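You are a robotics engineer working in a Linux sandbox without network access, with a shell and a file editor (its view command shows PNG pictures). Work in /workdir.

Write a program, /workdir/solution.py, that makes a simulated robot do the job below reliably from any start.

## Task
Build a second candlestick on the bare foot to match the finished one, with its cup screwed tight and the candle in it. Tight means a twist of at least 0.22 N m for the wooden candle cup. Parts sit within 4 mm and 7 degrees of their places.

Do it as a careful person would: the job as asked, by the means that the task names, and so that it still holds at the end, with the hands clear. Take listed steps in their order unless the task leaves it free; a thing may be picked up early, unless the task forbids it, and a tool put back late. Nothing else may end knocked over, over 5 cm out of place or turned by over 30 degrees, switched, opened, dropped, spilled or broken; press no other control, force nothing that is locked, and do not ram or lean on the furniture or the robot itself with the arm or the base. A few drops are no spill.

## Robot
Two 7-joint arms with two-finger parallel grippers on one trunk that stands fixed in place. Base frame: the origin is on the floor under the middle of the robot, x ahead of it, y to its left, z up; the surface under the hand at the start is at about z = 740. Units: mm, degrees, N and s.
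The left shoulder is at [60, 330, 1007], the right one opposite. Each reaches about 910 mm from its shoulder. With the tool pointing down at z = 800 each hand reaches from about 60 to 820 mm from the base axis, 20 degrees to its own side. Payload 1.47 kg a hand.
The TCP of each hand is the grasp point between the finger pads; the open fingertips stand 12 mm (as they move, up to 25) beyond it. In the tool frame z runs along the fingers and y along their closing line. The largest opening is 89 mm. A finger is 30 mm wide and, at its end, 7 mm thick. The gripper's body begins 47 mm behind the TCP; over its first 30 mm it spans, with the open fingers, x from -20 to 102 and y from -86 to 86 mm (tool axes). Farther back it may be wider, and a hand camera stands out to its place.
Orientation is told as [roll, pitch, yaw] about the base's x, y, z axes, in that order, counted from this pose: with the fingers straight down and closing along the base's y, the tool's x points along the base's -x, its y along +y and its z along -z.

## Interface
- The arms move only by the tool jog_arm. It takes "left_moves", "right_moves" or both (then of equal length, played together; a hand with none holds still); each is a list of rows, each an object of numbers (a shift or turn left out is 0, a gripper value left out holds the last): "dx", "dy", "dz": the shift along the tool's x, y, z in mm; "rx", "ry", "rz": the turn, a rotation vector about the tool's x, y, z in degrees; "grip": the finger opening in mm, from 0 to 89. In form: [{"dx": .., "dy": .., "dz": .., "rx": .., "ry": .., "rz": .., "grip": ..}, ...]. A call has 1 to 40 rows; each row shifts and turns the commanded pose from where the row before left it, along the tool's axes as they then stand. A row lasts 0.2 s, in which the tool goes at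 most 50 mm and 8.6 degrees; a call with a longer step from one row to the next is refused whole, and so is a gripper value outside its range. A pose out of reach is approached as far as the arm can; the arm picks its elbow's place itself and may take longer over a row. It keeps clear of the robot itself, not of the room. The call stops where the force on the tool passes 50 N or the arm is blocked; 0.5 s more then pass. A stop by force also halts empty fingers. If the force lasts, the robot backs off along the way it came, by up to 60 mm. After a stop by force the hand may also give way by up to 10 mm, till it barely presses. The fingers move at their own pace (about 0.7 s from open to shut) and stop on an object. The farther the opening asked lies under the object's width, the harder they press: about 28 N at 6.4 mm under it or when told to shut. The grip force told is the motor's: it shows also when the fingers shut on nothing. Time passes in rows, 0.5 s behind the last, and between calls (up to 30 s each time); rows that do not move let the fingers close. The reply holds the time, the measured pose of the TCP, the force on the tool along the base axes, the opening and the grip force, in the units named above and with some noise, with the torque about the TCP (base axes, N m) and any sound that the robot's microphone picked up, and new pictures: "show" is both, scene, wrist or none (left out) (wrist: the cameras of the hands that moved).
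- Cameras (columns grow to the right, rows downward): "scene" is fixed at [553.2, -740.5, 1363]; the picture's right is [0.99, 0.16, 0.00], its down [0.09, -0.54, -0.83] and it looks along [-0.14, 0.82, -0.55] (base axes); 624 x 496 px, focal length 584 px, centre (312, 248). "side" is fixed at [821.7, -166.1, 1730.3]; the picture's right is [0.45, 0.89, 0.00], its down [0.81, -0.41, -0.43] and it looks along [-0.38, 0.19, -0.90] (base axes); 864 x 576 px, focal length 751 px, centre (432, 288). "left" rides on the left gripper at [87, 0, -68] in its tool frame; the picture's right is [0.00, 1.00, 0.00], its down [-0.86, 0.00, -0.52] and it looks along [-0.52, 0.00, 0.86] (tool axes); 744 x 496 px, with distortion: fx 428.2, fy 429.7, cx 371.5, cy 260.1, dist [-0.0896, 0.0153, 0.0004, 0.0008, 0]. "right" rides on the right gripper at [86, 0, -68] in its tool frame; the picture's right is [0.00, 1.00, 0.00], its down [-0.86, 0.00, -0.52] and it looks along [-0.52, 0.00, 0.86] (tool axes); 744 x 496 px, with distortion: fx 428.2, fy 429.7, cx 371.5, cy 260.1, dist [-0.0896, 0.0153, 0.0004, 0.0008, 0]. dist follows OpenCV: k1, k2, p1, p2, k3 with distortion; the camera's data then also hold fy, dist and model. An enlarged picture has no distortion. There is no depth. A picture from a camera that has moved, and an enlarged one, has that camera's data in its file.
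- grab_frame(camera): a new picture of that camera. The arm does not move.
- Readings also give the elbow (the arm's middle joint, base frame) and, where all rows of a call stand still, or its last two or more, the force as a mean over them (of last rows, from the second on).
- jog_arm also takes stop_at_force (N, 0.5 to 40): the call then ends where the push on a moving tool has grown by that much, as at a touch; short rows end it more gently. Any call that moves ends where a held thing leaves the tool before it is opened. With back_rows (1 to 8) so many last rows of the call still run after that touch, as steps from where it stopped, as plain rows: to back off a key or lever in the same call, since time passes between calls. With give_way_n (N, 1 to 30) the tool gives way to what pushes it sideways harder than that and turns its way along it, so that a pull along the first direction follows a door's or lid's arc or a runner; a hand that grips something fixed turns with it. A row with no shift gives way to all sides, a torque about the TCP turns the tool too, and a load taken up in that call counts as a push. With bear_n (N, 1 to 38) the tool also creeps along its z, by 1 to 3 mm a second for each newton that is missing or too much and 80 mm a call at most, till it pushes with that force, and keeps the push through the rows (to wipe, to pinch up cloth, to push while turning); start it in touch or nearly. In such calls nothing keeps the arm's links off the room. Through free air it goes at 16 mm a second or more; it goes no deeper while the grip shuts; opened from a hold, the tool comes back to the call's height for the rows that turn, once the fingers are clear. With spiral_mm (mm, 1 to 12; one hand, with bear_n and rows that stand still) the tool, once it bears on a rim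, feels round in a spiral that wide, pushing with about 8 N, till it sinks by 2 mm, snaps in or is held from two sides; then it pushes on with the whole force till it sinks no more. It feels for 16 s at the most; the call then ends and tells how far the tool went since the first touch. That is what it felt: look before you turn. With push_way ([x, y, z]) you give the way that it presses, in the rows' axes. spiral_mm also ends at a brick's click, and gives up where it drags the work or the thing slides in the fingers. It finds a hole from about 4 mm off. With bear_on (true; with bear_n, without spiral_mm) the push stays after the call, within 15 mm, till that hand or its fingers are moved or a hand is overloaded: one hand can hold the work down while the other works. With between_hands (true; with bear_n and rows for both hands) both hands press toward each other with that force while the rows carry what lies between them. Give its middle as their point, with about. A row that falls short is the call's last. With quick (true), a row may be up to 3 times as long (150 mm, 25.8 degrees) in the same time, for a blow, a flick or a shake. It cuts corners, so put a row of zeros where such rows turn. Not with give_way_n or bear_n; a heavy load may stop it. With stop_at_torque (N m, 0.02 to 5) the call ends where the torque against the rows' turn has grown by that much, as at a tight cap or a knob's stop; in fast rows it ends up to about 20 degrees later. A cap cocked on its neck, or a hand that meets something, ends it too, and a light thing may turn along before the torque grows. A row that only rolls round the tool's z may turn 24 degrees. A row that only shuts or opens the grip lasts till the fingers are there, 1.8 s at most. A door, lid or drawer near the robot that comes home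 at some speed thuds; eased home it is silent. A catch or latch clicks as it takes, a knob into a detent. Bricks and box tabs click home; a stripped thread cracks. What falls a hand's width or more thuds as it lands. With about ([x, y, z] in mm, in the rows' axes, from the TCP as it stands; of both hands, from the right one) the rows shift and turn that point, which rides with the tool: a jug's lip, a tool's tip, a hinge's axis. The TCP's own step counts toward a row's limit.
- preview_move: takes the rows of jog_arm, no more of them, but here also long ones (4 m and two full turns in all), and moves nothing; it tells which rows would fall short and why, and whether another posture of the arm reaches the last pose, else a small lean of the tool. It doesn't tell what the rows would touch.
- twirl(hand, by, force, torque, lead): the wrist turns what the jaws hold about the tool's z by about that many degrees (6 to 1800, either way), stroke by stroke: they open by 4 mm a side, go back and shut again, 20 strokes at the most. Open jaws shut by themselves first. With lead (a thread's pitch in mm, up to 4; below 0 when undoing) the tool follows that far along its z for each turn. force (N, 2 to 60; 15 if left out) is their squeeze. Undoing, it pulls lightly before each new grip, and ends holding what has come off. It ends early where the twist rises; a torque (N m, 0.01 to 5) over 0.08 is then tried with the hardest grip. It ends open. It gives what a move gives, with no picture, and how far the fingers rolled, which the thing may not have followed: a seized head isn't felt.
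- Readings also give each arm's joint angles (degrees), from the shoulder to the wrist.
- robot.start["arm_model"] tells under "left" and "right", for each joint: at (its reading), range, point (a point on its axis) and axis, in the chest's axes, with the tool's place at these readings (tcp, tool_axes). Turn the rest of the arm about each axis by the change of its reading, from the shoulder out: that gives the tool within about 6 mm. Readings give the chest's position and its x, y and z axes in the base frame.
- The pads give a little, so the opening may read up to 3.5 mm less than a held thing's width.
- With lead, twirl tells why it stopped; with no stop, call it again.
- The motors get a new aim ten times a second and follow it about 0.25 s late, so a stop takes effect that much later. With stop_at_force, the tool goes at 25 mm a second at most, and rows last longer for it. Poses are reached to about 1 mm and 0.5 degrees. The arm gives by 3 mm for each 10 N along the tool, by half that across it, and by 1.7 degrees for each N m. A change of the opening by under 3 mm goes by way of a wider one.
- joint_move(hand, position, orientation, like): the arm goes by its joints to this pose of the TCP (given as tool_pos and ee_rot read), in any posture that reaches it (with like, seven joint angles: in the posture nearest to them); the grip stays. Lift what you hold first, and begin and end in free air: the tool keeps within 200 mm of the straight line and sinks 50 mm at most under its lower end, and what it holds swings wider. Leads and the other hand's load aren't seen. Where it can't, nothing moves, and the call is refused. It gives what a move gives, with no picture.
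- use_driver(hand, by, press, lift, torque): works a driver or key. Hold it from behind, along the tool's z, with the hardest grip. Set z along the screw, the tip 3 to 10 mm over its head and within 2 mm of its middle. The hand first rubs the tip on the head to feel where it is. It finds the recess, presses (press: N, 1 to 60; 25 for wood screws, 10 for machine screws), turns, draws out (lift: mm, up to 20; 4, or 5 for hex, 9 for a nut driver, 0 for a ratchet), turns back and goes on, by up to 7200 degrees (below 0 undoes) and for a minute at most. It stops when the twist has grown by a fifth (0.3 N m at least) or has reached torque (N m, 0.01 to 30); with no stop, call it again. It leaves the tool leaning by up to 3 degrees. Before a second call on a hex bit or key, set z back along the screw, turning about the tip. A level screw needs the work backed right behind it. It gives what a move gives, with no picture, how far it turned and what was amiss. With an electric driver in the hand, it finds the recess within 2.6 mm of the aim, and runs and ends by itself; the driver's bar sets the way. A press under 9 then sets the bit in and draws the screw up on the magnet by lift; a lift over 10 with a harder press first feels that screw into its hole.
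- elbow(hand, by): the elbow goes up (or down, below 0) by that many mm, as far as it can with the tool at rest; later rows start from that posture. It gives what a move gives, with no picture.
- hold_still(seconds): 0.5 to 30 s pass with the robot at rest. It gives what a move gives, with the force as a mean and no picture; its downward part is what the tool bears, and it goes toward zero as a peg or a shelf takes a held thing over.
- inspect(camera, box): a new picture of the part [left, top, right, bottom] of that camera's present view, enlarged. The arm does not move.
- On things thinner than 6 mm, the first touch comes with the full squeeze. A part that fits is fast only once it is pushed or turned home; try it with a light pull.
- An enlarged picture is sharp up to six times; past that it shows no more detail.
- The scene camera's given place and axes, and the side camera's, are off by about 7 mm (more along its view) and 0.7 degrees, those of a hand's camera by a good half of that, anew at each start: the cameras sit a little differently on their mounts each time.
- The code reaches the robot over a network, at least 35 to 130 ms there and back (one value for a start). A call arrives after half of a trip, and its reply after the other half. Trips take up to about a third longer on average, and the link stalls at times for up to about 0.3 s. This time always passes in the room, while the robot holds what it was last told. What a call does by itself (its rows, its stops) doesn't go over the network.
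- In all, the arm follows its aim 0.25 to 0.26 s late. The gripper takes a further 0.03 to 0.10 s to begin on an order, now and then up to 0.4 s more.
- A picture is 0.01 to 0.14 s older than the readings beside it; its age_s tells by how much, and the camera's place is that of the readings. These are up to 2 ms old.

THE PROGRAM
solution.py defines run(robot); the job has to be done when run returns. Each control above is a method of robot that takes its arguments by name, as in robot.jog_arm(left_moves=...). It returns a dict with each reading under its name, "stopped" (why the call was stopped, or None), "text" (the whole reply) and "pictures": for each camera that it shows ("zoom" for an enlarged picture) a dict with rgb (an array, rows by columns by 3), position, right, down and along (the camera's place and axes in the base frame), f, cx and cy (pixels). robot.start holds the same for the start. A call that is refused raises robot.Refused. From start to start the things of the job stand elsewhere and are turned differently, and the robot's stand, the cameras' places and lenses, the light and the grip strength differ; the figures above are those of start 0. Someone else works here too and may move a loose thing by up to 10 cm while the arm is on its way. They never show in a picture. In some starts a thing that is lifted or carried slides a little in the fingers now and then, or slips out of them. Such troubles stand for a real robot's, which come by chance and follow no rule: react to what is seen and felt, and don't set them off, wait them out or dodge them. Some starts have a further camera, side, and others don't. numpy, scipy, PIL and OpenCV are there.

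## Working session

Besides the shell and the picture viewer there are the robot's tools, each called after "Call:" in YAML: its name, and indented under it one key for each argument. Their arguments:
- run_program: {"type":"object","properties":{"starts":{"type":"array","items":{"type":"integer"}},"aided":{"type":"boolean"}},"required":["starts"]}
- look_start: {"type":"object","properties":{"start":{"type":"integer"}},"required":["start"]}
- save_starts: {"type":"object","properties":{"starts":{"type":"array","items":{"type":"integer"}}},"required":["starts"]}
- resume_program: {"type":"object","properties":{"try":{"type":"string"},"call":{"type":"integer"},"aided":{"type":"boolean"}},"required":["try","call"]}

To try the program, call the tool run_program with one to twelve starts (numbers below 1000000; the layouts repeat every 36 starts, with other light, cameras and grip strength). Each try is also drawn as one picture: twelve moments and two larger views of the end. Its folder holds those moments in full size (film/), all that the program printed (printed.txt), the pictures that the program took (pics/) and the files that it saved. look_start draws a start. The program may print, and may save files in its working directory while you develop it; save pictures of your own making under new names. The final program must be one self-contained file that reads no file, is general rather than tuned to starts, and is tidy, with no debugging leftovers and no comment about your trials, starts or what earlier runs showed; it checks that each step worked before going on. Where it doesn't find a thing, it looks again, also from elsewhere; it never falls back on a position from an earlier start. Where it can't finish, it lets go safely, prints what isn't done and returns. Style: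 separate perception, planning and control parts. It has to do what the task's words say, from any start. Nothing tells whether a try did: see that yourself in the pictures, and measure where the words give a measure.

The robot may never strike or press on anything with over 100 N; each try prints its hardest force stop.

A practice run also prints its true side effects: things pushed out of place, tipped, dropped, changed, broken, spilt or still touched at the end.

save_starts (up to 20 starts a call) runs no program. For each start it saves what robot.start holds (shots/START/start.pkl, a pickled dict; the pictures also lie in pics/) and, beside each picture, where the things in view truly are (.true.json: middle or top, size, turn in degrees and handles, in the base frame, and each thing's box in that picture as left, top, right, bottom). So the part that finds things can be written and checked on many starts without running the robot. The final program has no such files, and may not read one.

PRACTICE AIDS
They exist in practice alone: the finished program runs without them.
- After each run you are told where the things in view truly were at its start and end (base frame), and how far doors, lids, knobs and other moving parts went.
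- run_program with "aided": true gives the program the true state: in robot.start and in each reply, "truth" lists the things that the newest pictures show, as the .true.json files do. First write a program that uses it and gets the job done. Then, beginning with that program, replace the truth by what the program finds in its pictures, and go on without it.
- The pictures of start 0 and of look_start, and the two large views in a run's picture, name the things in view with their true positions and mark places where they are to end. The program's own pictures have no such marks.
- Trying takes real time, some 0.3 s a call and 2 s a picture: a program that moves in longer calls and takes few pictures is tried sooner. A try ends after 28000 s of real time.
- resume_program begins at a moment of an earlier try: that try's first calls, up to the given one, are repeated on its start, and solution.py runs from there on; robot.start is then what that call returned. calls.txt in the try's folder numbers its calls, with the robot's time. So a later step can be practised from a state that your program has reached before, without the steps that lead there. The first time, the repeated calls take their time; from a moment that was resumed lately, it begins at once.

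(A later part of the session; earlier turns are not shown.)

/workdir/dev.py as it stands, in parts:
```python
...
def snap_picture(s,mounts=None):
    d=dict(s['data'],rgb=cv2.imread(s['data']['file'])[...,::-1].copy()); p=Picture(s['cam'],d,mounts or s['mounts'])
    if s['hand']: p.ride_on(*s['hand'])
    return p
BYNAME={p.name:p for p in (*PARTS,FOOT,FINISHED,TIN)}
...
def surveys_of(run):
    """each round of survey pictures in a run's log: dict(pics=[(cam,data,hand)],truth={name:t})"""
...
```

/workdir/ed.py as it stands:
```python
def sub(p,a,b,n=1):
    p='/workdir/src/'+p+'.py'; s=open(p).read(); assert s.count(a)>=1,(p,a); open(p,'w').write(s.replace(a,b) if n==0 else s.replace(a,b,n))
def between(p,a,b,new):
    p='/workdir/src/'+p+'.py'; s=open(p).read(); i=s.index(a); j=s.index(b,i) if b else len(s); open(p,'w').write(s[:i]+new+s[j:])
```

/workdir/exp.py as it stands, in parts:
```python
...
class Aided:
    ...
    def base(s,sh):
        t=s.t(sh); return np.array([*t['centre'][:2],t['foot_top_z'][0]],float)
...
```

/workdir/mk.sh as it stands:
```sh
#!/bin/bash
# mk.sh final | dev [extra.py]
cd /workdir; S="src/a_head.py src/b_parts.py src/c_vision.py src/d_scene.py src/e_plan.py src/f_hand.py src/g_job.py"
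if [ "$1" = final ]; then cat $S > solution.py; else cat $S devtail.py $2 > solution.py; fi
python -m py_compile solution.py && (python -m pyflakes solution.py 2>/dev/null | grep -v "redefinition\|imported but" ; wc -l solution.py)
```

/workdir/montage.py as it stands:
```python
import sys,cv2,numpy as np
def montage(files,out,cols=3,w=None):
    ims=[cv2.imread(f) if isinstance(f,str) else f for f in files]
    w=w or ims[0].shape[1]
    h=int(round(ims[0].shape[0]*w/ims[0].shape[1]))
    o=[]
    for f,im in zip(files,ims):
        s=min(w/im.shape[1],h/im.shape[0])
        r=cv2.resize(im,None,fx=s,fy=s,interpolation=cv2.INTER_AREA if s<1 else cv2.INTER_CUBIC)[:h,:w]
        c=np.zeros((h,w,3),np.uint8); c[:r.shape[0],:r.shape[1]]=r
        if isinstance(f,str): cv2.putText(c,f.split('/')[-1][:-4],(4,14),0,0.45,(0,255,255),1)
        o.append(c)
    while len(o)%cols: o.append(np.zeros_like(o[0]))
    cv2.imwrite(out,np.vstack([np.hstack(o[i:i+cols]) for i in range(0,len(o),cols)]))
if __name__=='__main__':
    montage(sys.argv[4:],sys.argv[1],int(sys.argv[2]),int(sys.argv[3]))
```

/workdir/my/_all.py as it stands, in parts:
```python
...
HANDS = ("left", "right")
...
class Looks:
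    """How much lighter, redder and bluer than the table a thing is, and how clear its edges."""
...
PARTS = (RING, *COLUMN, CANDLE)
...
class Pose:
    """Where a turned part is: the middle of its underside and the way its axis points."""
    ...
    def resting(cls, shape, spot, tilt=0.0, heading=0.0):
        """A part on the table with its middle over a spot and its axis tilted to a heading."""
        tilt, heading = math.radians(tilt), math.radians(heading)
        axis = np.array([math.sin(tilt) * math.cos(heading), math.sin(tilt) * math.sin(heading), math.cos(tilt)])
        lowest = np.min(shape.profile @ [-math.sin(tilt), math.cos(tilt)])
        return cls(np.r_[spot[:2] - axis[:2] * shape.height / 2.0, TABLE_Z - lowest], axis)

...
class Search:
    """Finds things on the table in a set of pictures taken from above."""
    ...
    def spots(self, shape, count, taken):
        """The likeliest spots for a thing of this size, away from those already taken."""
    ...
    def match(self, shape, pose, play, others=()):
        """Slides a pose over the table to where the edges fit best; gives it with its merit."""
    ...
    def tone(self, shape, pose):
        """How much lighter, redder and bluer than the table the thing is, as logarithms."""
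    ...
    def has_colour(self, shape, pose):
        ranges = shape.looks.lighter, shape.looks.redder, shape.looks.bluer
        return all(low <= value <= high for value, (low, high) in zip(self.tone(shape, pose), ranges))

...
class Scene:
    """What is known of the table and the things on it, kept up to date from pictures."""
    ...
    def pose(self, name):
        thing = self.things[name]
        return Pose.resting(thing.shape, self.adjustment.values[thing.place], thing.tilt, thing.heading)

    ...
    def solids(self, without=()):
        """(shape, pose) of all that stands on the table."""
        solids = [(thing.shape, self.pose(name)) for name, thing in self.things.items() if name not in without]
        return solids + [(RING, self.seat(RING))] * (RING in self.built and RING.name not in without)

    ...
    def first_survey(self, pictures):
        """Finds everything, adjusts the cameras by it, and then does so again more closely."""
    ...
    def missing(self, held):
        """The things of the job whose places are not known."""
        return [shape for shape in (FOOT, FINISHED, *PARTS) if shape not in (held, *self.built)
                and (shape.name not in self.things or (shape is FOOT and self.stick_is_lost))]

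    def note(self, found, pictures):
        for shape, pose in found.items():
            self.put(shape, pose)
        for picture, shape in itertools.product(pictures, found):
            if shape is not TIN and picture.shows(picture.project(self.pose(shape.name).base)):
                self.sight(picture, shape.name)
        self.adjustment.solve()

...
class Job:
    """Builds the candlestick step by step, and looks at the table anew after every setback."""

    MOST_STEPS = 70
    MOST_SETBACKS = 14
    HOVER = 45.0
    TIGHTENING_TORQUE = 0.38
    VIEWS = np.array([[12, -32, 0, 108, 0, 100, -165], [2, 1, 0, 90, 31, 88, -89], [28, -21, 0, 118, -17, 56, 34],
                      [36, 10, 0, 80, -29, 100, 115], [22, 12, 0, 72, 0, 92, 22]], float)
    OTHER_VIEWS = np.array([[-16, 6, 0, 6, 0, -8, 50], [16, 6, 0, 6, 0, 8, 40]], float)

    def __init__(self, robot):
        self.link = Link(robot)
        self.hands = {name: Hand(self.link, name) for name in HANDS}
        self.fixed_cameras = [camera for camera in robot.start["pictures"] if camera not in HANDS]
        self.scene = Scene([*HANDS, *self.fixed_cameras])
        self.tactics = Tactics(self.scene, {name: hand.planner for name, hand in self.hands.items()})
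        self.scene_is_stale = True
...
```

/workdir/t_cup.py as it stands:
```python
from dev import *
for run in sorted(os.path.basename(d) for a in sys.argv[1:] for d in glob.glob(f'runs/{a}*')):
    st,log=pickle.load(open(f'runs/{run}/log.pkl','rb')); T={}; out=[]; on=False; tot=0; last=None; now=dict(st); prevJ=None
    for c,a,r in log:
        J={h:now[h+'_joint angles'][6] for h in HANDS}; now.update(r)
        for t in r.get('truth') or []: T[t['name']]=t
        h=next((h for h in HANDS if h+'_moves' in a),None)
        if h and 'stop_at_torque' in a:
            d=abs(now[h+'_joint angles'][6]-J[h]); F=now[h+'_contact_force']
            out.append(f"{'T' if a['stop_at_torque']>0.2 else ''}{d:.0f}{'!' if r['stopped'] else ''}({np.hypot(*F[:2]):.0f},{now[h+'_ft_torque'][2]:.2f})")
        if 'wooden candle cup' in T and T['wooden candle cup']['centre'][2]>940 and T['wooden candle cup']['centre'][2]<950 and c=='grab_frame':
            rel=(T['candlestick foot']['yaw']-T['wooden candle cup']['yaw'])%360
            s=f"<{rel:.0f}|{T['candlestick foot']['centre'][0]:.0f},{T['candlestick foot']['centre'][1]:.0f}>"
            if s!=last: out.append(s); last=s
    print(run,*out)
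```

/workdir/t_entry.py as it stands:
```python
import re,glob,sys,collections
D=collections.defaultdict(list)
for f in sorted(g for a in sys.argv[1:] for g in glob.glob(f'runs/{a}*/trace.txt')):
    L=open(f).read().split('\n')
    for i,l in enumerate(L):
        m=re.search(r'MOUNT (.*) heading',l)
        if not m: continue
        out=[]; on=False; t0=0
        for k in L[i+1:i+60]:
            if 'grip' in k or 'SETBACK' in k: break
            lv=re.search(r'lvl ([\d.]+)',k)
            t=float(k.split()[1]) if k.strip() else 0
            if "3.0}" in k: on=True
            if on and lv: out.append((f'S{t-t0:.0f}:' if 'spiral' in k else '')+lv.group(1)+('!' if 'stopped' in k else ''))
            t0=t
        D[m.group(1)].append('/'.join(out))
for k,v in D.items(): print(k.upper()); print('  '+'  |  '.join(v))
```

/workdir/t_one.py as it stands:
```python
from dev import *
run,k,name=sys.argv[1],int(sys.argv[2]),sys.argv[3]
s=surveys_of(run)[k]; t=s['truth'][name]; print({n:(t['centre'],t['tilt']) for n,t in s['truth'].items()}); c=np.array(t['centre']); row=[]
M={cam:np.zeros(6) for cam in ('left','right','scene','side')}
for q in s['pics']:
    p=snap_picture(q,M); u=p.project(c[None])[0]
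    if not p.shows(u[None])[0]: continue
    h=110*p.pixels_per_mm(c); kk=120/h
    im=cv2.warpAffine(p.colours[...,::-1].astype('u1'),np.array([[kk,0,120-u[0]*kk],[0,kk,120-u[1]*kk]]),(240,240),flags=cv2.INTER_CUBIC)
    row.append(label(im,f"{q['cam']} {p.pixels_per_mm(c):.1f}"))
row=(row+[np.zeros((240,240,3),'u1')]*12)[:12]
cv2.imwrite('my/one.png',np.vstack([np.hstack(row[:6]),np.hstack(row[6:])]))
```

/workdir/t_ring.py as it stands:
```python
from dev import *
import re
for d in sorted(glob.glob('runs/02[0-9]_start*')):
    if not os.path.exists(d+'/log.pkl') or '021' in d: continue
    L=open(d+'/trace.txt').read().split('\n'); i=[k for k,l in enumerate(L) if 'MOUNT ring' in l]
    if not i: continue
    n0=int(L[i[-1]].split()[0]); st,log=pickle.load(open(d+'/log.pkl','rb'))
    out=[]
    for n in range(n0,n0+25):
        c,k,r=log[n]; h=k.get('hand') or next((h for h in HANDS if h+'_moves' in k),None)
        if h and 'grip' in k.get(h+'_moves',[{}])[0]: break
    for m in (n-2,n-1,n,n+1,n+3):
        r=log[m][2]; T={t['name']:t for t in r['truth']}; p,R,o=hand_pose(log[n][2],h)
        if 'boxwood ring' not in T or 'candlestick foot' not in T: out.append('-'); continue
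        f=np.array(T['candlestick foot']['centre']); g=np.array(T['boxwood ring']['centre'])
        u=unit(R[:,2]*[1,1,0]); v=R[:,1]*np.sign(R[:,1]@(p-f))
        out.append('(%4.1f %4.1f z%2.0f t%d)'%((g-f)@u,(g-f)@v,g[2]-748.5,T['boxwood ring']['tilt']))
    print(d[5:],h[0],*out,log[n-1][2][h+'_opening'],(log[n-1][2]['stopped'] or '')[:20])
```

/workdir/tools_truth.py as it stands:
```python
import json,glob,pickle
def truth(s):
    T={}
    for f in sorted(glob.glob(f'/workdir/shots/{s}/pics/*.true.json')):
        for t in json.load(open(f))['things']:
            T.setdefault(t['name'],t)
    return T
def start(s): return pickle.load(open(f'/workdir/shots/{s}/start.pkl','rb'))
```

```bash
cd /workdir && python - <<'EOF'
from ed import *
sub('g_job','np.array([[-16, 6, 0, 6, 0, -8, 50], [16, 6, 0, 6, 0, 8, 40]], float)','np.array([[-22, -1, 0, -2, 7, 3, 12], [21, -4, 0, 4, -4, -10, 10]], float)')
EOF
sleep 560; tail -n +15 my/noside.txt
```

```text
023_start54 0:1.2 1:1.6 2:1.8 3:1.8 4:1.8 5:1.8 6:1.8 7:1.8
023_start55 0:0.9 1:1.0 2:1.2 3:3.9 4:3.9 5:3.9 6:3.9
023_start56 0:1.9 1:1.6 2:1.6 3:2.3 4:2.3 5:2.3 6:2.3
023_start57 0:2.2 1:4.2['tin:4mm tilt 0.0/0'] 2:4.2['tin:4mm tilt 0.0/0'] 3:4.2['tin:4mm tilt 0.0/0'] 4:4.2['tin:4mm tilt 0.0/0']
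023_start58 0:1.0 1:2.1 2:2.1 3:2.1 4:2.1 5:2.1
023_start59 0:2.4 1:2.9 2:2.9 3:2.9 4:2.9
024_start60 0:1.9
024_start61 0:1.9
024_start62 0:0.8 1:1.8
024_start63 0:1.4 1:1.2
024_start64 0:1.9
024_start65 0:1.5
024_start66 0:2.2['long twist']
024_start67 0:2.5 1:2.3
024_start68 0:1.5 1:1.8
024_start69 0:0.9 1:2.2 2:2.2
024_start70 0:1.0 1:1.0 2:0.6
```

```bash
cd /workdir && python t_one.py 024_start66 0 "long twist" >/dev/null; cat > t_why.py <<'EOF'
from dev import *
run,k,name=sys.argv[1],int(sys.argv[2]),sys.argv[3]; NOSIDE='noside' in sys.argv
s=surveys_of(run); S=Scene(['left','right','scene']+['side']*(not NOSIDE))
pics=lambda s:[snap_picture(q,S.adjustment.mounts) for q in s['pics'] if not(NOSIDE and q['cam']=='side')]
S.first_survey(pics(s[0])); Q=Search(pics(s[k])); T=s[k]['truth']; c=np.array(T[name]['centre']); print(c,T[name]['tilt'],Q.table)
for sh in PARTS[1:]:
    p,m=Q.match(sh,Pose.resting(sh,c),2.5); print(sh.name,'%.2f'%m,p.base-c,Q.tone(sh,p),Q.has_colour(sh,p))
print({n:S.pose(n).base[:2].round() for n in S.things})
print([x for x in Q.spots(BYNAME[name],10,[(a,b) for a,b in S.solids() if a.radius>35])])
im=cv2.applyColorMap(np.clip(Q.oddness*400,0,255).astype('u1'),cv2.COLORMAP_VIRIDIS); cv2.circle(im,tuple(((c[:2]-Q.CORNER)/3).astype(int)[::-1].tolist()),14,(0,0,255),1)
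cv2.imwrite('my/one.png',np.vstack([cv2.imread('my/one.png')[:480],np.pad(im[::-1,::-1],((0,0),(0,1000),(0,0)))]))
EOF
OMP_NUM_THREADS=1 python t_why.py 024_start66 0 "long twist" noside
```

```text
[401. 252. 771.] 0 [[ 351.  408.]
 [ 351. -426.]
 [ 966. -426.]
 [ 966.  408.]]
bell 0.48 [  8.75  -5.   -31.  ] [-0.68  0.15 -0.03] True
long twist 0.86 [  0.   0. -31.] [-0.86  0.21 -0.1 ] False
bead 0.55 [ -6.25   5.   -31.  ] [-1.12  0.19 -0.12] False
short twist 0.68 [ -7.5   5.  -31. ] [-0.91  0.19 -0.1 ] True
collar 0.60 [-12.5    8.75 -31.  ] [-0.82  0.18 -0.09] False
cup 0.51 [ -2.5   0.  -31. ] [-1.01  0.18 -0.1 ] True
candle 0.56 [  7.5   -3.75 -31.  ] [-0.94  0.21 -0.09] False
{'foot': array([438., -96.]), 'finished candlestick': array([848., -99.]), 'tin': array([ 914., -338.]), 'ring': array([742., 139.]), 'cup': array([ 458., -356.]), 'bell': array([ 431., -230.]), 'collar': array([534., 226.]), 'short twist': array([ 711., -190.]), 'bead': array([527., 123.]), 'candle': array([ 658., -260.])}
[array([405., 249.]), array([ 708., -189.]), array([ 441., -237.]), array([ 471., -351.]), array([ 438., -363.]), array([384., 279.]), array([ 930., -117.]), array([534., 213.]), array([ 408., -225.]), array([ 465., -387.])]
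```

View /workdir/my/one.png

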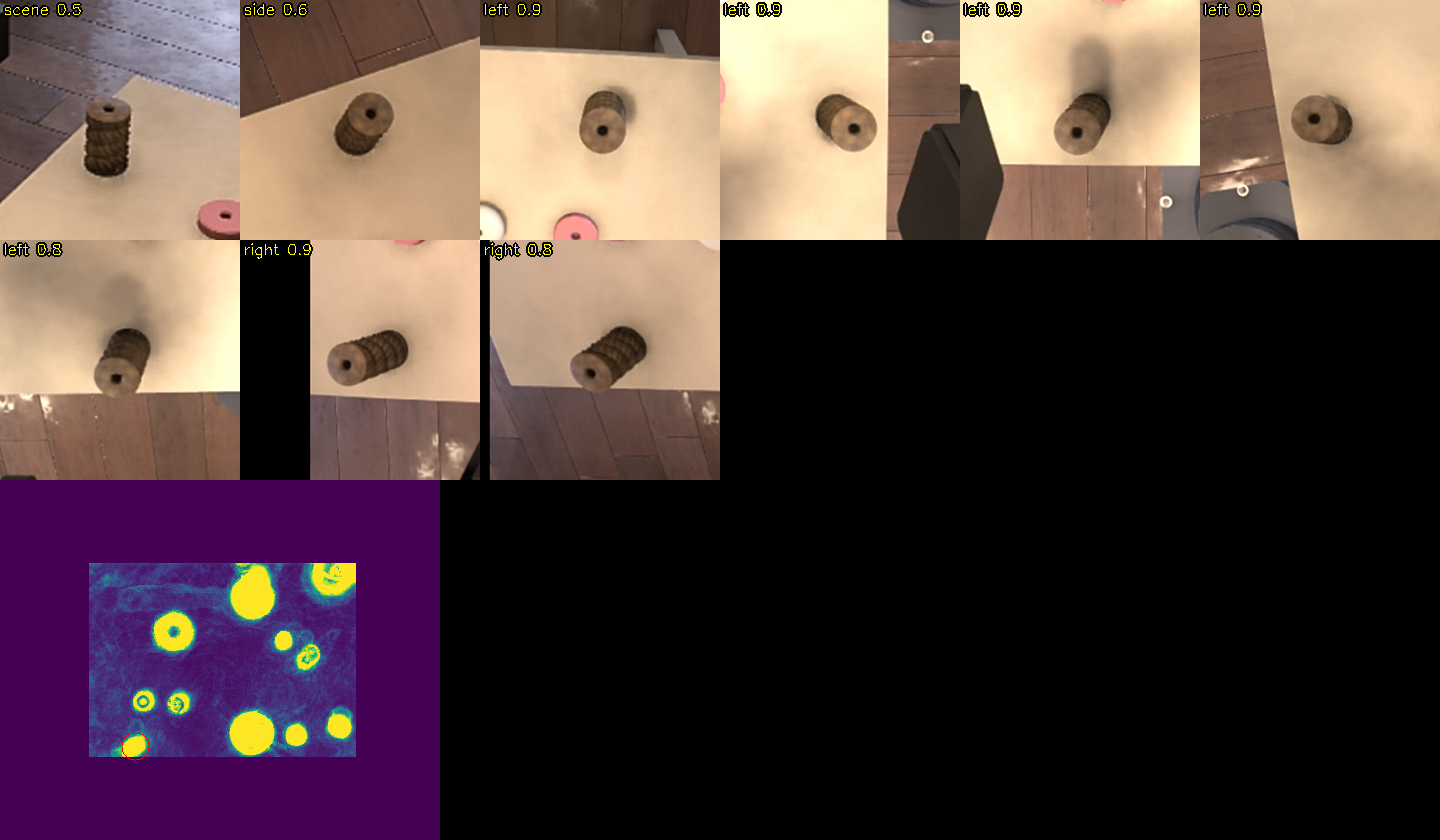

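```bash
cd /workdir && pkill -f "t_search.py noside"; pkill -f replay.py; cat > t_tone.py <<'EOF'
"""calibrates by the true places, then tones and merits of all things at their true places"""
from dev import *
from multiprocessing import Pool
def calibrated(s):
    S=Scene(['left','right','scene','side']); P=[snap_picture(q,S.adjustment.mounts) for q in s['pics']]
    for i in range(2):
        S.adjustment.equations.clear(); S.things.clear()
        S.note({BYNAME[n]:Pose.resting(BYNAME[n],np.array(t['centre'])) for n,t in s['truth'].items()},P)
    return S,P
def work(run):
    s=surveys_of(run)[0]; S,P=calibrated(s); out={}
    for tag,sel in (('all',P),('noside',[p for p in P if p.camera!='side']),('left',[p for p in P if p.camera in('left','scene')]),('right',[p for p in P if p.camera in('right','scene')])):
        Q=Search(sel)
        for n in S.things:
            sh=BYNAME[n]; p,m=Q.match(sh,S.pose(n),2.5); out[tag,n]=np.r_[Q.tone(sh,S.pose(n)),m]
    return run,out,dict(S.adjustment.mounts)
if __name__=='__main__':
    f='my/tones.pkl'; D=pickle.load(open(f,'rb')) if os.path.exists(f) else {}
    R=sorted(os.path.basename(d) for a in sys.argv[1:] for d in glob.glob(f'runs/{a}*') if os.path.basename(d) not in D)
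    for run,out,m in Pool(2,maxtasksperchild=1).imap(work,R): D[run]=(out,m); pickle.dump(D,open(f,'wb'))
    for tags in (('all','noside'),('left','right')):
        print(tags)
        for n in BYNAME:
            A=np.array([o[t,n] for o,_ in D.values() for t in tags if (t,n) in o])
            print(f'{n[:11]:12s}',len(A),*(f"{k} {A[:,i].min():5.2f} {np.median(A[:,i]):5.2f} {A[:,i].max():5.2f} sd {A[:,i].std():.3f} |" for i,k in enumerate('LRBM')))
EOF
OMP_NUM_THREADS=1 timeout 575 python t_tone.py 020 022 023 024
```

```text
('all', 'noside')
ring         76 L -1.22 -1.07 -0.95 sd 0.069 | R -0.39 -0.36 -0.29 sd 0.016 | B -0.50 -0.44 -0.39 sd 0.025 | M  0.79  0.87  0.90 sd 0.019 |
bell         76 L -1.02 -0.76 -0.65 sd 0.082 | R  0.09  0.10  0.12 sd 0.006 | B -0.12 -0.10 -0.08 sd 0.008 | M  0.77  0.85  0.89 sd 0.019 |
long twist   76 L -1.10 -0.77 -0.62 sd 0.099 | R  0.09  0.10  0.20 sd 0.016 | B -0.12 -0.10 -0.08 sd 0.007 | M  0.81  0.87  0.91 sd 0.023 |
bead         76 L -0.17  0.01  0.11 sd 0.071 | R -0.04 -0.02 -0.00 sd 0.008 | B -0.02  0.02  0.06 sd 0.013 | M  0.72  0.78  0.82 sd 0.025 |
short twist  76 L -0.84 -0.68 -0.56 sd 0.070 | R  0.08  0.10  0.11 sd 0.005 | B -0.11 -0.09 -0.07 sd 0.007 | M  0.82  0.88  0.91 sd 0.019 |
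collar       76 L -0.42 -0.19 -0.13 sd 0.069 | R  0.31  0.34  0.38 sd 0.015 | B  0.16  0.17  0.20 sd 0.011 | M  0.79  0.88  0.92 sd 0.026 |
cup          76 L -1.29 -1.04 -0.85 sd 0.100 | R  0.08  0.09  0.11 sd 0.006 | B -0.11 -0.08 -0.06 sd 0.011 | M  0.81  0.89  0.92 sd 0.018 |
candle       76 L -0.17 -0.05  0.04 sd 0.047 | R  0.01  0.05  0.06 sd 0.010 | B -0.06 -0.05  0.01 sd 0.015 | M  0.58  0.72  0.80 sd 0.042 |
foot         76 L -0.85 -0.63 -0.55 sd 0.054 | R  0.09  0.10  0.10 sd 0.003 | B -0.10 -0.09 -0.08 sd 0.006 | M  0.77  0.82  0.84 sd 0.015 |
finished ca  42 L -1.34 -1.25 -1.00 sd 0.064 | R -0.18 -0.03  0.03 sd 0.051 | B -0.27 -0.20 -0.14 sd 0.028 | M  0.73  0.77  0.83 sd 0.022 |
tin          8 L -1.02 -0.95 -0.65 sd 0.138 | R -0.07 -0.06 -0.06 sd 0.005 | B  0.15  0.16  0.17 sd 0.007 | M  0.59  0.65  0.75 sd 0.048 |
('left', 'right')
ring         76 L -1.40 -1.07 -0.91 sd 0.089 | R -0.40 -0.35 -0.24 sd 0.028 | B -0.56 -0.44 -0.23 sd 0.046 | M  0.46  0.83  0.89 sd 0.065 |
bell         76 L -1.08 -0.76 -0.60 sd 0.103 | R  0.07  0.10  0.20 sd 0.015 | B -0.14 -0.10 -0.06 sd 0.017 | M  0.44  0.82  0.88 sd 0.072 |
long twist   76 L -1.43 -0.79 -0.61 sd 0.172 | R  0.09  0.10  0.22 sd 0.018 | B -0.26 -0.10 -0.05 sd 0.033 | M  0.41  0.83  0.89 sd 0.084 |
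bead         76 L -0.26  0.00  0.11 sd 0.080 | R -0.06 -0.02  0.01 sd 0.012 | B -0.05  0.02  0.08 sd 0.023 | M  0.30  0.75  0.82 sd 0.102 |
short twist  76 L -0.89 -0.70 -0.55 sd 0.076 | R  0.08  0.10  0.16 sd 0.010 | B -0.12 -0.09 -0.05 sd 0.012 | M  0.72  0.84  0.88 sd 0.031 |
collar       76 L -0.77 -0.20 -0.13 sd 0.095 | R -0.12  0.34  0.41 sd 0.056 | B  0.15  0.17  0.24 sd 0.015 | M  0.03  0.84  0.90 sd 0.123 |
cup          76 L -1.41 -1.07 -0.87 sd 0.123 | R  0.08  0.10  0.20 sd 0.015 | B -0.12 -0.09 -0.05 sd 0.016 | M  0.41  0.86  0.90 sd 0.082 |
candle       76 L -0.26 -0.06  0.04 sd 0.052 | R -0.00  0.05  0.10 sd 0.019 | B -0.08 -0.05  0.07 sd 0.037 | M  0.34  0.67  0.80 sd 0.103 |
foot         76 L -0.85 -0.63 -0.54 sd 0.057 | R  0.09  0.10  0.22 sd 0.014 | B -0.11 -0.09 -0.07 sd 0.007 | M  0.50  0.79  0.81 sd 0.042 |
finished ca  42 L -1.43 -1.25 -1.02 sd 0.089 | R -0.22 -0.01  0.09 sd 0.062 | B -0.42 -0.18 -0.10 sd 0.048 | M  0.00  0.71  0.80 sd 0.126 |
tin          8 L -1.02 -0.89  0.00 sd 0.348 | R -0.08 -0.06  0.00 sd 0.023 | B  0.00  0.17  0.18 sd 0.057 | M  0.00  0.50  0.72 sd 0.218 |
```

```bash
cd /workdir && python - <<'EOF'
from ed import *
between('b_parts','WOOD = Looks','WREATHED =','''WOOD = Looks(lighter=(-9.0, -0.33), redder=(-0.02, 0.4), bluer=(-9.0, 0.04))
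GREEN = Looks(redder=(-9.0, -0.12))
PINK = Looks(redder=(0.18, 9.0), bluer=(0.04, 9.0))
PALE = Looks(lighter=(-0.46, 9.0), redder=(-0.15, 0.26), least_merit=0.45)
''')
EOF
./mk.sh dev
```

```text
1916 solution.py
```

Call:
run_program:
  starts: [88,89,90,91,92,93,94,95,74,76,84,85]
  aided: true

```text
start 88: the program ran to its end; ended at 580 s after 387 calls; force stops 0; side effects: none; picture: runs/025_start88/film.png
truly, at the start (base frame, mm): candlestick foot middle [377.0, -51.0, 840.0], turned 5.0 degrees; boxwood ring middle [552.0, -84.0, 748.0], turned 58.0 degrees; turned bell middle [564.0, -278.0, 750.0], turned -106.0 degrees; long twist middle [461.0, 129.0, 771.0], turned 119.0 degrees; wooden bead middle [377.0, 188.0, 753.0], turned -44.0 degrees; short twist middle [551.0, -206.0, 759.0], turned -5.0 degrees; wooden collar middle [737.0, -82.0, 746.0], turned -52.0 degrees; small pillar candle middle [491.0, -377.0, 777.0], turned 174.0 degrees; wooden candle cup middle [400.0, -197.0, 756.0], turned -44.0 degrees
truly, at the end (base frame, mm): candlestick foot middle [377.0, -52.0, 840.0], turned 10.0 degrees; boxwood ring middle [378.0, -53.0, 762.0], turned 31.0 degrees; turned bell middle [377.0, -52.0, 780.0], turned -61.0 degrees; long twist middle [377.0, -53.0, 821.0], turned 94.0 degrees; wooden bead middle [377.0, -52.0, 865.0], turned -59.0 degrees; short twist middle [377.0, -52.0, 897.0], turned 1.0 degrees; wooden collar middle [377.0, -52.0, 922.0], turned -50.0 degrees; small pillar candle middle [377.0, -53.0, 984.0], turned -125.0 degrees; wooden candle cup middle [377.0, -52.0, 944.0], turned -55.0 degrees
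END t 579.6 calls 387 cpu 75 left []

start 89: the program ran to its end; ended at 662 s after 422 calls; force stops 0; side effects: none; picture: runs/025_start89/film.png
truly, at the start (base frame, mm): candlestick foot middle [652.0, 143.0, 840.0], turned 87.0 degrees; boxwood ring middle [813.0, 176.0, 748.0], turned -111.0 degrees; turned bell middle [562.0, -119.0, 750.0], turned -169.0 degrees; long twist middle [741.0, 313.0, 771.0], turned 24.0 degrees; wooden bead middle [600.0, -7.0, 753.0], turned -29.0 degrees; short twist middle [797.0, -184.0, 759.0], turned -58.0 degrees; wooden collar middle [638.0, 306.0, 746.0], turned -110.0 degrees; small pillar candle middle [805.0, 34.0, 777.0], turned -34.0 degrees; wooden candle cup middle [602.0, -231.0, 756.0], turned -48.0 degrees
truly, at the end (base frame, mm): candlestick foot middle [661.0, 143.0, 840.0], turned 70.0 degrees; boxwood ring middle [663.0, 143.0, 762.0], turned -157.0 degrees; turned bell middle [662.0, 143.0, 780.0], turned -156.0 degrees; long twist middle [662.0, 142.0, 821.0], turned -13.0 degrees; wooden bead middle [662.0, 142.0, 865.0], turned -36.0 degrees; short twist middle [661.0, 143.0, 897.0], turned -44.0 degrees; wooden collar middle [661.0, 143.0, 922.0], turned -147.0 degrees; small pillar candle middle [661.0, 143.0, 984.0], turned -34.0 degrees; wooden candle cup middle [661.0, 143.0, 944.0], turned -26.0 degrees
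END t 661.6 calls 422 cpu 74 left []

start 90: the program ran to its end; ended at 616 s after 388 calls; force stops 0; side effects: none; picture: runs/025_start90/film.png
truly, at the start (base frame, mm): candlestick foot middle [585.0, 38.0, 840.0], turned -92.0 degrees; boxwood ring middle [735.0, 142.0, 748.0], turned 63.0 degrees; turned bell middle [629.0, -231.0, 750.0], turned -105.0 degrees; long twist middle [435.0, -33.0, 771.0], turned 131.0 degrees; wooden bead middle [547.0, 192.0, 753.0], turned 74.0 degrees; short twist middle [706.0, -76.0, 759.0], turned -37.0 degrees; wooden collar middle [486.0, 271.0, 746.0], turned 161.0 degrees; small pillar candle middle [517.0, -302.0, 777.0], turned -3.0 degrees; wooden candle cup middle [484.0, -119.0, 756.0], turned -158.0 degrees
truly, at the end (base frame, mm): candlestick foot middle [585.0, 39.0, 840.0], turned -92.0 degrees; boxwood ring middle [584.0, 39.0, 762.0], turned 32.0 degrees; turned bell middle [585.0, 39.0, 780.0], turned -57.0 degrees; long twist middle [584.0, 39.0, 821.0], turned 139.0 degrees; wooden bead middle [584.0, 39.0, 865.0], turned 54.0 degrees; short twist middle [584.0, 39.0, 897.0], turned -17.0 degrees; wooden collar middle [584.0, 39.0, 922.0], turned 125.0 degrees; small pillar candle middle [585.0, 39.0, 984.0], turned -3.0 degrees; wooden candle cup middle [585.0, 39.0, 944.0], turned 178.0 degrees
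END t 616.4 calls 388 cpu 76 left []

start 91: the program ran to its end; ended at 732 s after 451 calls; force stops 0; side effects: none; picture: runs/025_start91/film.png
truly, at the start (base frame, mm): candlestick foot middle [720.0, -298.0, 840.0], turned 116.0 degrees; boxwood ring middle [640.0, 15.0, 748.0], turned -111.0 degrees; turned bell middle [635.0, -147.0, 750.0], turned 178.0 degrees; long twist middle [630.0, 160.0, 771.0], turned 96.0 degrees; wooden bead middle [610.0, 283.0, 753.0], turned -117.0 degrees; short twist middle [747.0, 50.0, 759.0], turned -131.0 degrees; wooden collar middle [499.0, -88.0, 746.0], turned 131.0 degrees; small pillar candle middle [496.0, -305.0, 777.0], turned 142.0 degrees; wooden candle cup middle [447.0, 57.0, 756.0], turned -74.0 degrees
truly, at the end (base frame, mm): candlestick foot middle [715.0, -296.0, 840.0], turned 108.0 degrees; boxwood ring middle [716.0, -296.0, 762.0], turned -144.0 degrees; turned bell middle [715.0, -296.0, 780.0], turned 151.0 degrees; long twist middle [715.0, -297.0, 821.0], turned 28.0 degrees; wooden bead middle [715.0, -296.0, 865.0], turned 149.0 degrees; short twist middle [715.0, -296.0, 897.0], turned 173.0 degrees; wooden collar middle [715.0, -296.0, 922.0], turned 81.0 degrees; small pillar candle middle [715.0, -297.0, 984.0], turned 162.0 degrees; wooden candle cup middle [715.0, -296.0, 944.0], turned 159.0 degrees
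Setback: the ring is not where it was.
END t 732.2 calls 451 cpu 98 left []

start 92: the program ran to its end; ended at 710 s after 452 calls; force stops 0; side effects: none; picture: runs/025_start92/film.png
truly, at the start (base frame, mm): candlestick foot middle [449.0, 46.0, 840.0], turned 75.0 degrees; boxwood ring middle [637.0, 366.0, 748.0], turned 121.0 degrees; turned bell middle [720.0, -195.0, 750.0], turned -76.0 degrees; long twist middle [721.0, 7.0, 771.0], turned 14.0 degrees; wooden bead middle [476.0, -203.0, 753.0], turned -82.0 degrees; short twist middle [639.0, -152.0, 759.0], turned -59.0 degrees; wooden collar middle [749.0, 160.0, 746.0], turned 105.0 degrees; small pillar candle middle [571.0, 110.0, 777.0], turned -55.0 degrees; wooden candle cup middle [610.0, -58.0, 756.0], turned -94.0 degrees
truly, at the end (base frame, mm): candlestick foot middle [444.0, 55.0, 840.0], turned 73.0 degrees; boxwood ring middle [443.0, 57.0, 762.0], turned 76.0 degrees; turned bell middle [444.0, 55.0, 780.0], turned -35.0 degrees; long twist middle [444.0, 55.0, 821.0], turned 42.0 degrees; wooden bead middle [444.0, 55.0, 865.0], turned -51.0 degrees; short twist middle [444.0, 54.0, 897.0], turned -31.0 degrees; wooden collar middle [444.0, 54.0, 922.0], turned 63.0 degrees; small pillar candle middle [444.0, 54.0, 984.0], turned -74.0 degrees; wooden candle cup middle [444.0, 55.0, 944.0], turned -50.0 degrees
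Setback: the bell is not where it was.
END t 710.4 calls 452 cpu 91 left []

start 93: the program ran to its end; ended at 633 s after 405 calls; force stops 0; side effects: none; picture: runs/025_start93/film.png
truly, at the start (base frame, mm): candlestick foot middle [683.0, -80.0, 840.0], turned -17.0 degrees; boxwood ring middle [492.0, 251.0, 748.0], turned -176.0 degrees; turned bell middle [514.0, -175.0, 750.0], turned -100.0 degrees; long twist middle [644.0, 203.0, 771.0], turned 1.0 degrees; wooden bead middle [671.0, 79.0, 753.0], turned 32.0 degrees; short twist middle [502.0, 71.0, 759.0], turned -69.0 degrees; wooden collar middle [443.0, -35.0, 746.0], turned 3.0 degrees; small pillar candle middle [485.0, -307.0, 777.0], turned 105.0 degrees; wooden candle cup middle [656.0, -318.0, 756.0], turned 140.0 degrees; finished candlestick middle [848.0, -150.0, 881.0], turned -90.0 degrees; wood stain tin middle [918.0, -390.0, 799.0], turned -70.0 degrees
truly, at the end (base frame, mm): candlestick foot middle [661.0, -69.0, 840.0], turned -9.0 degrees; boxwood ring middle [662.0, -68.0, 762.0], turned 153.0 degrees; turned bell middle [662.0, -69.0, 780.0], turned -77.0 degrees; long twist middle [662.0, -69.0, 821.0], turned -30.0 degrees; wooden bead middle [661.0, -69.0, 865.0], turned 21.0 degrees; short twist middle [661.0, -69.0, 897.0], turned -80.0 degrees; wooden collar middle [661.0, -69.0, 922.0], turned -19.0 degrees; small pillar candle middle [661.0, -68.0, 984.0], turned 136.0 degrees; wooden candle cup middle [661.0, -69.0, 944.0], turned -174.0 degrees
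END t 633.4 calls 405 cpu 78 left []

start 94: the program ran to its end; ended at 646 s after 403 calls; force stops 0; side effects: none; picture: runs/025_start94/film.png
truly, at the start (base frame, mm): candlestick foot middle [737.0, 139.0, 840.0], turned 33.0 degrees; boxwood ring middle [453.0, -7.0, 748.0], turned 178.0 degrees; turned bell middle [729.0, -170.0, 750.0], turned -4.0 degrees; long twist middle [473.0, 101.0, 771.0], turned -65.0 degrees; wooden bead middle [615.0, -32.0, 753.0], turned -40.0 degrees; short twist middle [554.0, -240.0, 759.0], turned 102.0 degrees; wooden collar middle [558.0, 216.0, 746.0], turned 59.0 degrees; small pillar candle middle [739.0, -70.0, 777.0], turned -130.0 degrees; wooden candle cup middle [501.0, -144.0, 756.0], turned -174.0 degrees
truly, at the end (base frame, mm): candlestick foot middle [702.0, 163.0, 840.0], turned 14.0 degrees; boxwood ring middle [700.0, 163.0, 762.0], turned 179.0 degrees; turned bell middle [702.0, 163.0, 780.0], turned -15.0 degrees; long twist middle [702.0, 163.0, 821.0], turned -47.0 degrees; wooden bead middle [702.0, 163.0, 865.0], turned -33.0 degrees; short twist middle [702.0, 163.0, 897.0], turned 136.0 degrees; wooden collar middle [702.0, 163.0, 922.0], turned 21.0 degrees; small pillar candle middle [702.0, 163.0, 984.0], turned -100.0 degrees; wooden candle cup middle [702.0, 163.0, 944.0], turned -151.0 degrees
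END t 645.7 calls 403 cpu 78 left []

start 95: the program ran to its end; ended at 609 s after 395 calls; force stops 0; side effects: none; picture: runs/025_start95/film.png
truly, at the start (base frame, mm): candlestick foot middle [642.0, -82.0, 840.0], turned 32.0 degrees; boxwood ring middle [733.0, 176.0, 748.0], turned 7.0 degrees; turned bell middle [430.0, -46.0, 750.0], turned -106.0 degrees; long twist middle [431.0, 84.0, 771.0], turned 158.0 degrees; wooden bead middle [534.0, 50.0, 753.0], turned 115.0 degrees; short twist middle [608.0, -239.0, 759.0], turned 4.0 degrees; wooden collar middle [561.0, 155.0, 746.0], turned 158.0 degrees; small pillar candle middle [736.0, -219.0, 777.0], turned -25.0 degrees; wooden candle cup middle [535.0, -294.0, 756.0], turned -170.0 degrees; finished candlestick middle [848.0, -100.0, 881.0], turned -90.0 degrees; wood stain tin middle [918.0, -340.0, 799.0], turned -70.0 degrees
truly, at the end (base frame, mm): candlestick foot middle [647.0, -79.0, 840.0], turned 18.0 degrees; boxwood ring middle [648.0, -82.0, 762.0], turned -25.0 degrees; turned bell middle [648.0, -80.0, 780.0], turned -130.0 degrees; long twist middle [648.0, -80.0, 821.0], turned 114.0 degrees; wooden bead middle [647.0, -80.0, 865.0], turned 83.0 degrees; short twist middle [647.0, -80.0, 897.0], turned 0.0 degrees; wooden collar middle [647.0, -80.0, 922.0], turned 115.0 degrees; small pillar candle middle [648.0, -79.0, 984.0], turned -15.0 degrees; wooden candle cup middle [647.0, -79.0, 944.0], turned -137.0 degrees
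END t 609.4 calls 395 cpu 76 left []

start 74: the program ran to its end; ended at 784 s after 502 calls; force stops 0; side effects: none; picture: runs/025_start74/film.png
truly, at the start (base frame, mm): candlestick foot middle [669.0, 156.0, 840.0], turned 40.0 degrees; boxwood ring middle [862.0, 243.0, 748.0], turned 18.0 degrees; turned bell middle [605.0, -56.0, 750.0], turned 56.0 degrees; long twist middle [695.0, 318.0, 771.0], turned -113.0 degrees; wooden bead middle [688.0, -81.0, 753.0], turned -72.0 degrees; short twist middle [823.0, 82.0, 759.0], turned -135.0 degrees; wooden collar middle [686.0, 415.0, 746.0], turned 125.0 degrees; small pillar candle middle [825.0, -74.0, 777.0], turned -25.0 degrees; wooden candle cup middle [618.0, -197.0, 756.0], turned -170.0 degrees
truly, at the end (base frame, mm): candlestick foot middle [636.0, 242.0, 840.0], turned 45.0 degrees; boxwood ring middle [636.0, 243.0, 762.0], turned 129.0 degrees; turned bell middle [635.0, 242.0, 780.0], turned 88.0 degrees; long twist middle [636.0, 242.0, 821.0], turned -75.0 degrees; wooden bead middle [636.0, 243.0, 865.0], turned -91.0 degrees; short twist middle [635.0, 242.0, 897.0], turned -101.0 degrees; wooden collar middle [636.0, 243.0, 922.0], turned 113.0 degrees; small pillar candle middle [636.0, 242.0, 984.0], turned 25.0 degrees; wooden candle cup middle [636.0, 242.0, 944.0], turned -77.0 degrees
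Setback: the foot is not where it was.
Setback: the bead slipped out of the left hand.
END t 783.9 calls 502 cpu 99 left []

start 76: the program ran to its end; ended at 643 s after 406 calls; force stops 0; side effects: none; picture: runs/025_start76/film.png
truly, at the start (base frame, mm): candlestick foot middle [671.0, 6.0, 840.0], turned -3.0 degrees; boxwood ring middle [763.0, 251.0, 748.0], turned 15.0 degrees; turned bell middle [550.0, 197.0, 750.0], turned -70.0 degrees; long twist middle [485.0, 314.0, 771.0], turned 75.0 degrees; wooden bead middle [453.0, 424.0, 753.0], turned 92.0 degrees; short twist middle [467.0, 200.0, 759.0], turned 82.0 degrees; wooden collar middle [420.0, 129.0, 746.0], turned -77.0 degrees; small pillar candle middle [559.0, -141.0, 777.0], turned 15.0 degrees; wooden candle cup middle [447.0, -1.0, 756.0], turned 71.0 degrees
truly, at the end (base frame, mm): candlestick foot middle [654.0, 37.0, 840.0], turned -9.0 degrees; boxwood ring middle [654.0, 37.0, 762.0], turned -20.0 degrees; turned bell middle [654.0, 36.0, 780.0], turned -85.0 degrees; long twist middle [654.0, 37.0, 821.0], turned 35.0 degrees; wooden bead middle [653.0, 37.0, 865.0], turned 67.0 degrees; short twist middle [654.0, 36.0, 897.0], turned 57.0 degrees; wooden collar middle [654.0, 37.0, 922.0], turned -102.0 degrees; small pillar candle middle [653.0, 36.0, 984.0], turned 35.0 degrees; wooden candle cup middle [654.0, 37.0, 944.0], turned -5.0 degrees
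END t 643.4 calls 406 cpu 77 left []

start 84: the program ran to its end; ended at 711 s after 463 calls; force stops 0; side effects: none; picture: runs/025_start84/film.png
truly, at the start (base frame, mm): candlestick foot middle [699.0, -74.0, 840.0], turned -85.0 degrees; boxwood ring middle [833.0, 217.0, 748.0], turned -53.0 degrees; turned bell middle [599.0, -204.0, 750.0], turned 127.0 degrees; long twist middle [578.0, 53.0, 771.0], turned 60.0 degrees; wooden bead middle [715.0, 238.0, 753.0], turned 5.0 degrees; short twist middle [803.0, -7.0, 759.0], turned -92.0 degrees; wooden collar middle [680.0, 47.0, 746.0], turned -131.0 degrees; small pillar candle middle [770.0, -199.0, 777.0], turned 108.0 degrees; wooden candle cup middle [758.0, -297.0, 756.0], turned 122.0 degrees
truly, at the end (base frame, mm): candlestick foot middle [665.0, -72.0, 840.0], turned -85.0 degrees; boxwood ring middle [667.0, -72.0, 762.0], turned -97.0 degrees; turned bell middle [665.0, -73.0, 780.0], turned 128.0 degrees; long twist middle [665.0, -72.0, 821.0], turned 47.0 degrees; wooden bead middle [665.0, -72.0, 865.0], turned -10.0 degrees; short twist middle [665.0, -73.0, 897.0], turned -127.0 degrees; wooden collar middle [665.0, -72.0, 922.0], turned -145.0 degrees; small pillar candle middle [665.0, -73.0, 984.0], turned 128.0 degrees; wooden candle cup middle [665.0, -72.0, 944.0], turned 135.0 degrees
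Setback: the bead is not where it was.
END t 710.7 calls 463 cpu 87 left []

start 85: the program ran to its end; ended at 562 s after 383 calls; force stops 0; side effects: none; picture: runs/025_start85/film.png
truly, at the start (base frame, mm): candlestick foot middle [621.0, -32.0, 840.0], turned -96.0 degrees; boxwood ring middle [849.0, 17.0, 748.0], turned 156.0 degrees; turned bell middle [505.0, -40.0, 750.0], turned -88.0 degrees; long twist middle [625.0, 178.0, 771.0], turned 28.0 degrees; wooden bead middle [579.0, 270.0, 753.0], turned 21.0 degrees; short twist middle [535.0, 100.0, 759.0], turned 48.0 degrees; wooden collar middle [722.0, 218.0, 746.0], turned 142.0 degrees; small pillar candle middle [643.0, -386.0, 777.0], turned -11.0 degrees; wooden candle cup middle [716.0, -202.0, 756.0], turned 158.0 degrees
truly, at the end (base frame, mm): candlestick foot middle [621.0, -29.0, 840.0], turned -125.0 degrees; boxwood ring middle [622.0, -29.0, 762.0], turned 87.0 degrees; turned bell middle [621.0, -28.0, 780.0], turned -118.0 degrees; long twist middle [621.0, -28.0, 821.0], turned -31.0 degrees; wooden bead middle [621.0, -28.0, 865.0], turned -49.0 degrees; short twist middle [621.0, -28.0, 897.0], turned 9.0 degrees; wooden collar middle [621.0, -28.0, 922.0], turned 83.0 degrees; small pillar candle middle [621.0, -28.0, 984.0], turned 28.0 degrees; wooden candle cup middle [621.0, -29.0, 944.0], turned 136.0 degrees
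END t 562.2 calls 383 cpu 70 left []
```

```bash
cd /workdir && cat > t_cup.py <<'EOF'
from dev import *
for run in sorted(os.path.basename(d) for a in sys.argv[1:] for d in glob.glob(f'runs/{a}*')):
    st,log=pickle.load(open(f'runs/{run}/log.pkl','rb')); T={}; out=[]; tot=0; rel0=None; now=dict(st)
    rel=lambda:(T['candlestick foot']['yaw']-T['wooden candle cup']['yaw'])
    for c,a,r in log:
        J={h:now[h+'_joint angles'][6] for h in HANDS}; now.update(r)
        h=next((h for h in HANDS if h+'_moves' in a),None); roll=h and 'stop_at_torque' in a
        if roll and rel0 is None and T: rel0=rel()
        for t in r.get('truth') or []: T[t['name']]=t
        if roll:
            d=abs(now[h+'_joint angles'][6]-J[h]); tot+=d
            past='' if not T or not r['stopped'] else '=%.0f'%((rel()-rel0+180)%360-180)
            out.append(f"{'T' if a['stop_at_torque']>0.2 else ''}{d:.0f}{'!' if r['stopped'] else ''}{past}")
    print(run[4:],*out,'| hand total %.0f'%tot,'past seat %.0f'%((rel()-rel0+180)%360-180) if T else '')
EOF
python t_cup.py 024 025; grep -h "FIT" runs/025*/trace.txt | awk '{for(i=1;i<=NF;i++) if($i=="sup"){n=$4; s=$(i+1); if(s<0.78) print n,s}}' | sort | awk '{a[$1]=a[$1]" "$2} END{for(k in a) print k,a[k]}'
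```

```text
start60 151 301 294 294 293 37!=2 T24!=20 T3!=24 | hand total 1396 past seat 24
start61 145 309 294 293 293 38!=-2 T25!=23 T24!=24 | hand total 1420 past seat 24
start62 289 307 292 292 211!=22 T16!=37 T11!=40 | hand total 1418 past seat 40
start63 172 303 297 296 297 18!=5 T19!=22 T3!=23 | hand total 1404 past seat 23
start64 150 319 315 314 315!=-3 T26!=19 T10!=20 | hand total 1450 past seat 20
start65 260 309 294 294 232!=5 T22!=17 T4!=22 | hand total 1415 past seat 22
start66 259 312 300 300 227!=3 T18!=20 T3!=23 | hand total 1419 past seat 23
start67 152 302 294 294 294 50!=2 T33!=22 T1!=24 | hand total 1420 past seat 24
start68 208 301 294 293 294!=-11 T27!=17 T3!=22 | hand total 1419 past seat 22
start69 149 301 293 294 294 50!=7 T21!=22 T2!=25 | hand total 1403 past seat 25
start70 302 323 323 323 218!=4 T35!=22 T6!=25 | hand total 1530 past seat 25
start71 146 301 293 293 293 50!=7 T24!=22 T4!=25 | hand total 1405 past seat 25
start74 213 311 300 300 276!=13 T18!=20 T6!=26 | hand total 1423 past seat 26
start76 152 299 293 293 293 38!=0 T31!=22 T3!=23 | hand total 1403 past seat 23
start84 295 310 294 293 190!=8 T31!=23 T3!=24 | hand total 1417 past seat 24
start85 252 304 294 293 262!=4 T16!=21 T7!=22 | hand total 1427 past seat 22
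start88 163 323 321 322 312!=13 T13!=26 T1!=26 | hand total 1456 past seat 26
start89 276 308 293 292 219!=6 T31!=22 T7!=22 | hand total 1425 past seat 22
start90 211 302 297 297 273!=8 T13!=20 T2!=23 | hand total 1396 past seat 23
start91 198 301 292 293 292!=0 T21!=21 T3!=24 | hand total 1400 past seat 25
start92 156 317 314 312 311 20!=17 T16!=20 T8!=23 | hand total 1453 past seat 23
start93 237 310 295 294 246!=10 T16!=19 T2!=22 | hand total 1399 past seat 22
start94 245 310 294 294 244!=3 T20!=20 T2!=23 | hand total 1409 past seat 23
start95 247 309 293 292 249!=4 T15!=20 T4!=22 | hand total 1409 past seat 22
bell  0.03 0.62 0.69 0.69 0.70 0.71 0.72 0.73 0.73 0.74 0.75 0.77 0.77
foot  0.13 0.69 0.73 0.73 0.73 0.73 0.73 0.74 0.74 0.74 0.74 0.75 0.75 0.75 0.75 0.75 0.75 0.76 0.76 0.77 0.77 0.77 0.77 0.77 0.77
ring  0.48
bead  0.10 0.65 0.67 0.69 0.69 0.74 0.76
cup  0.69 0.70 0.74 0.74 0.74 0.75 0.75 0.76 0.76 0.76 0.76 0.76 0.77 0.77
collar  0.77 0.77 0.77 0.77
```

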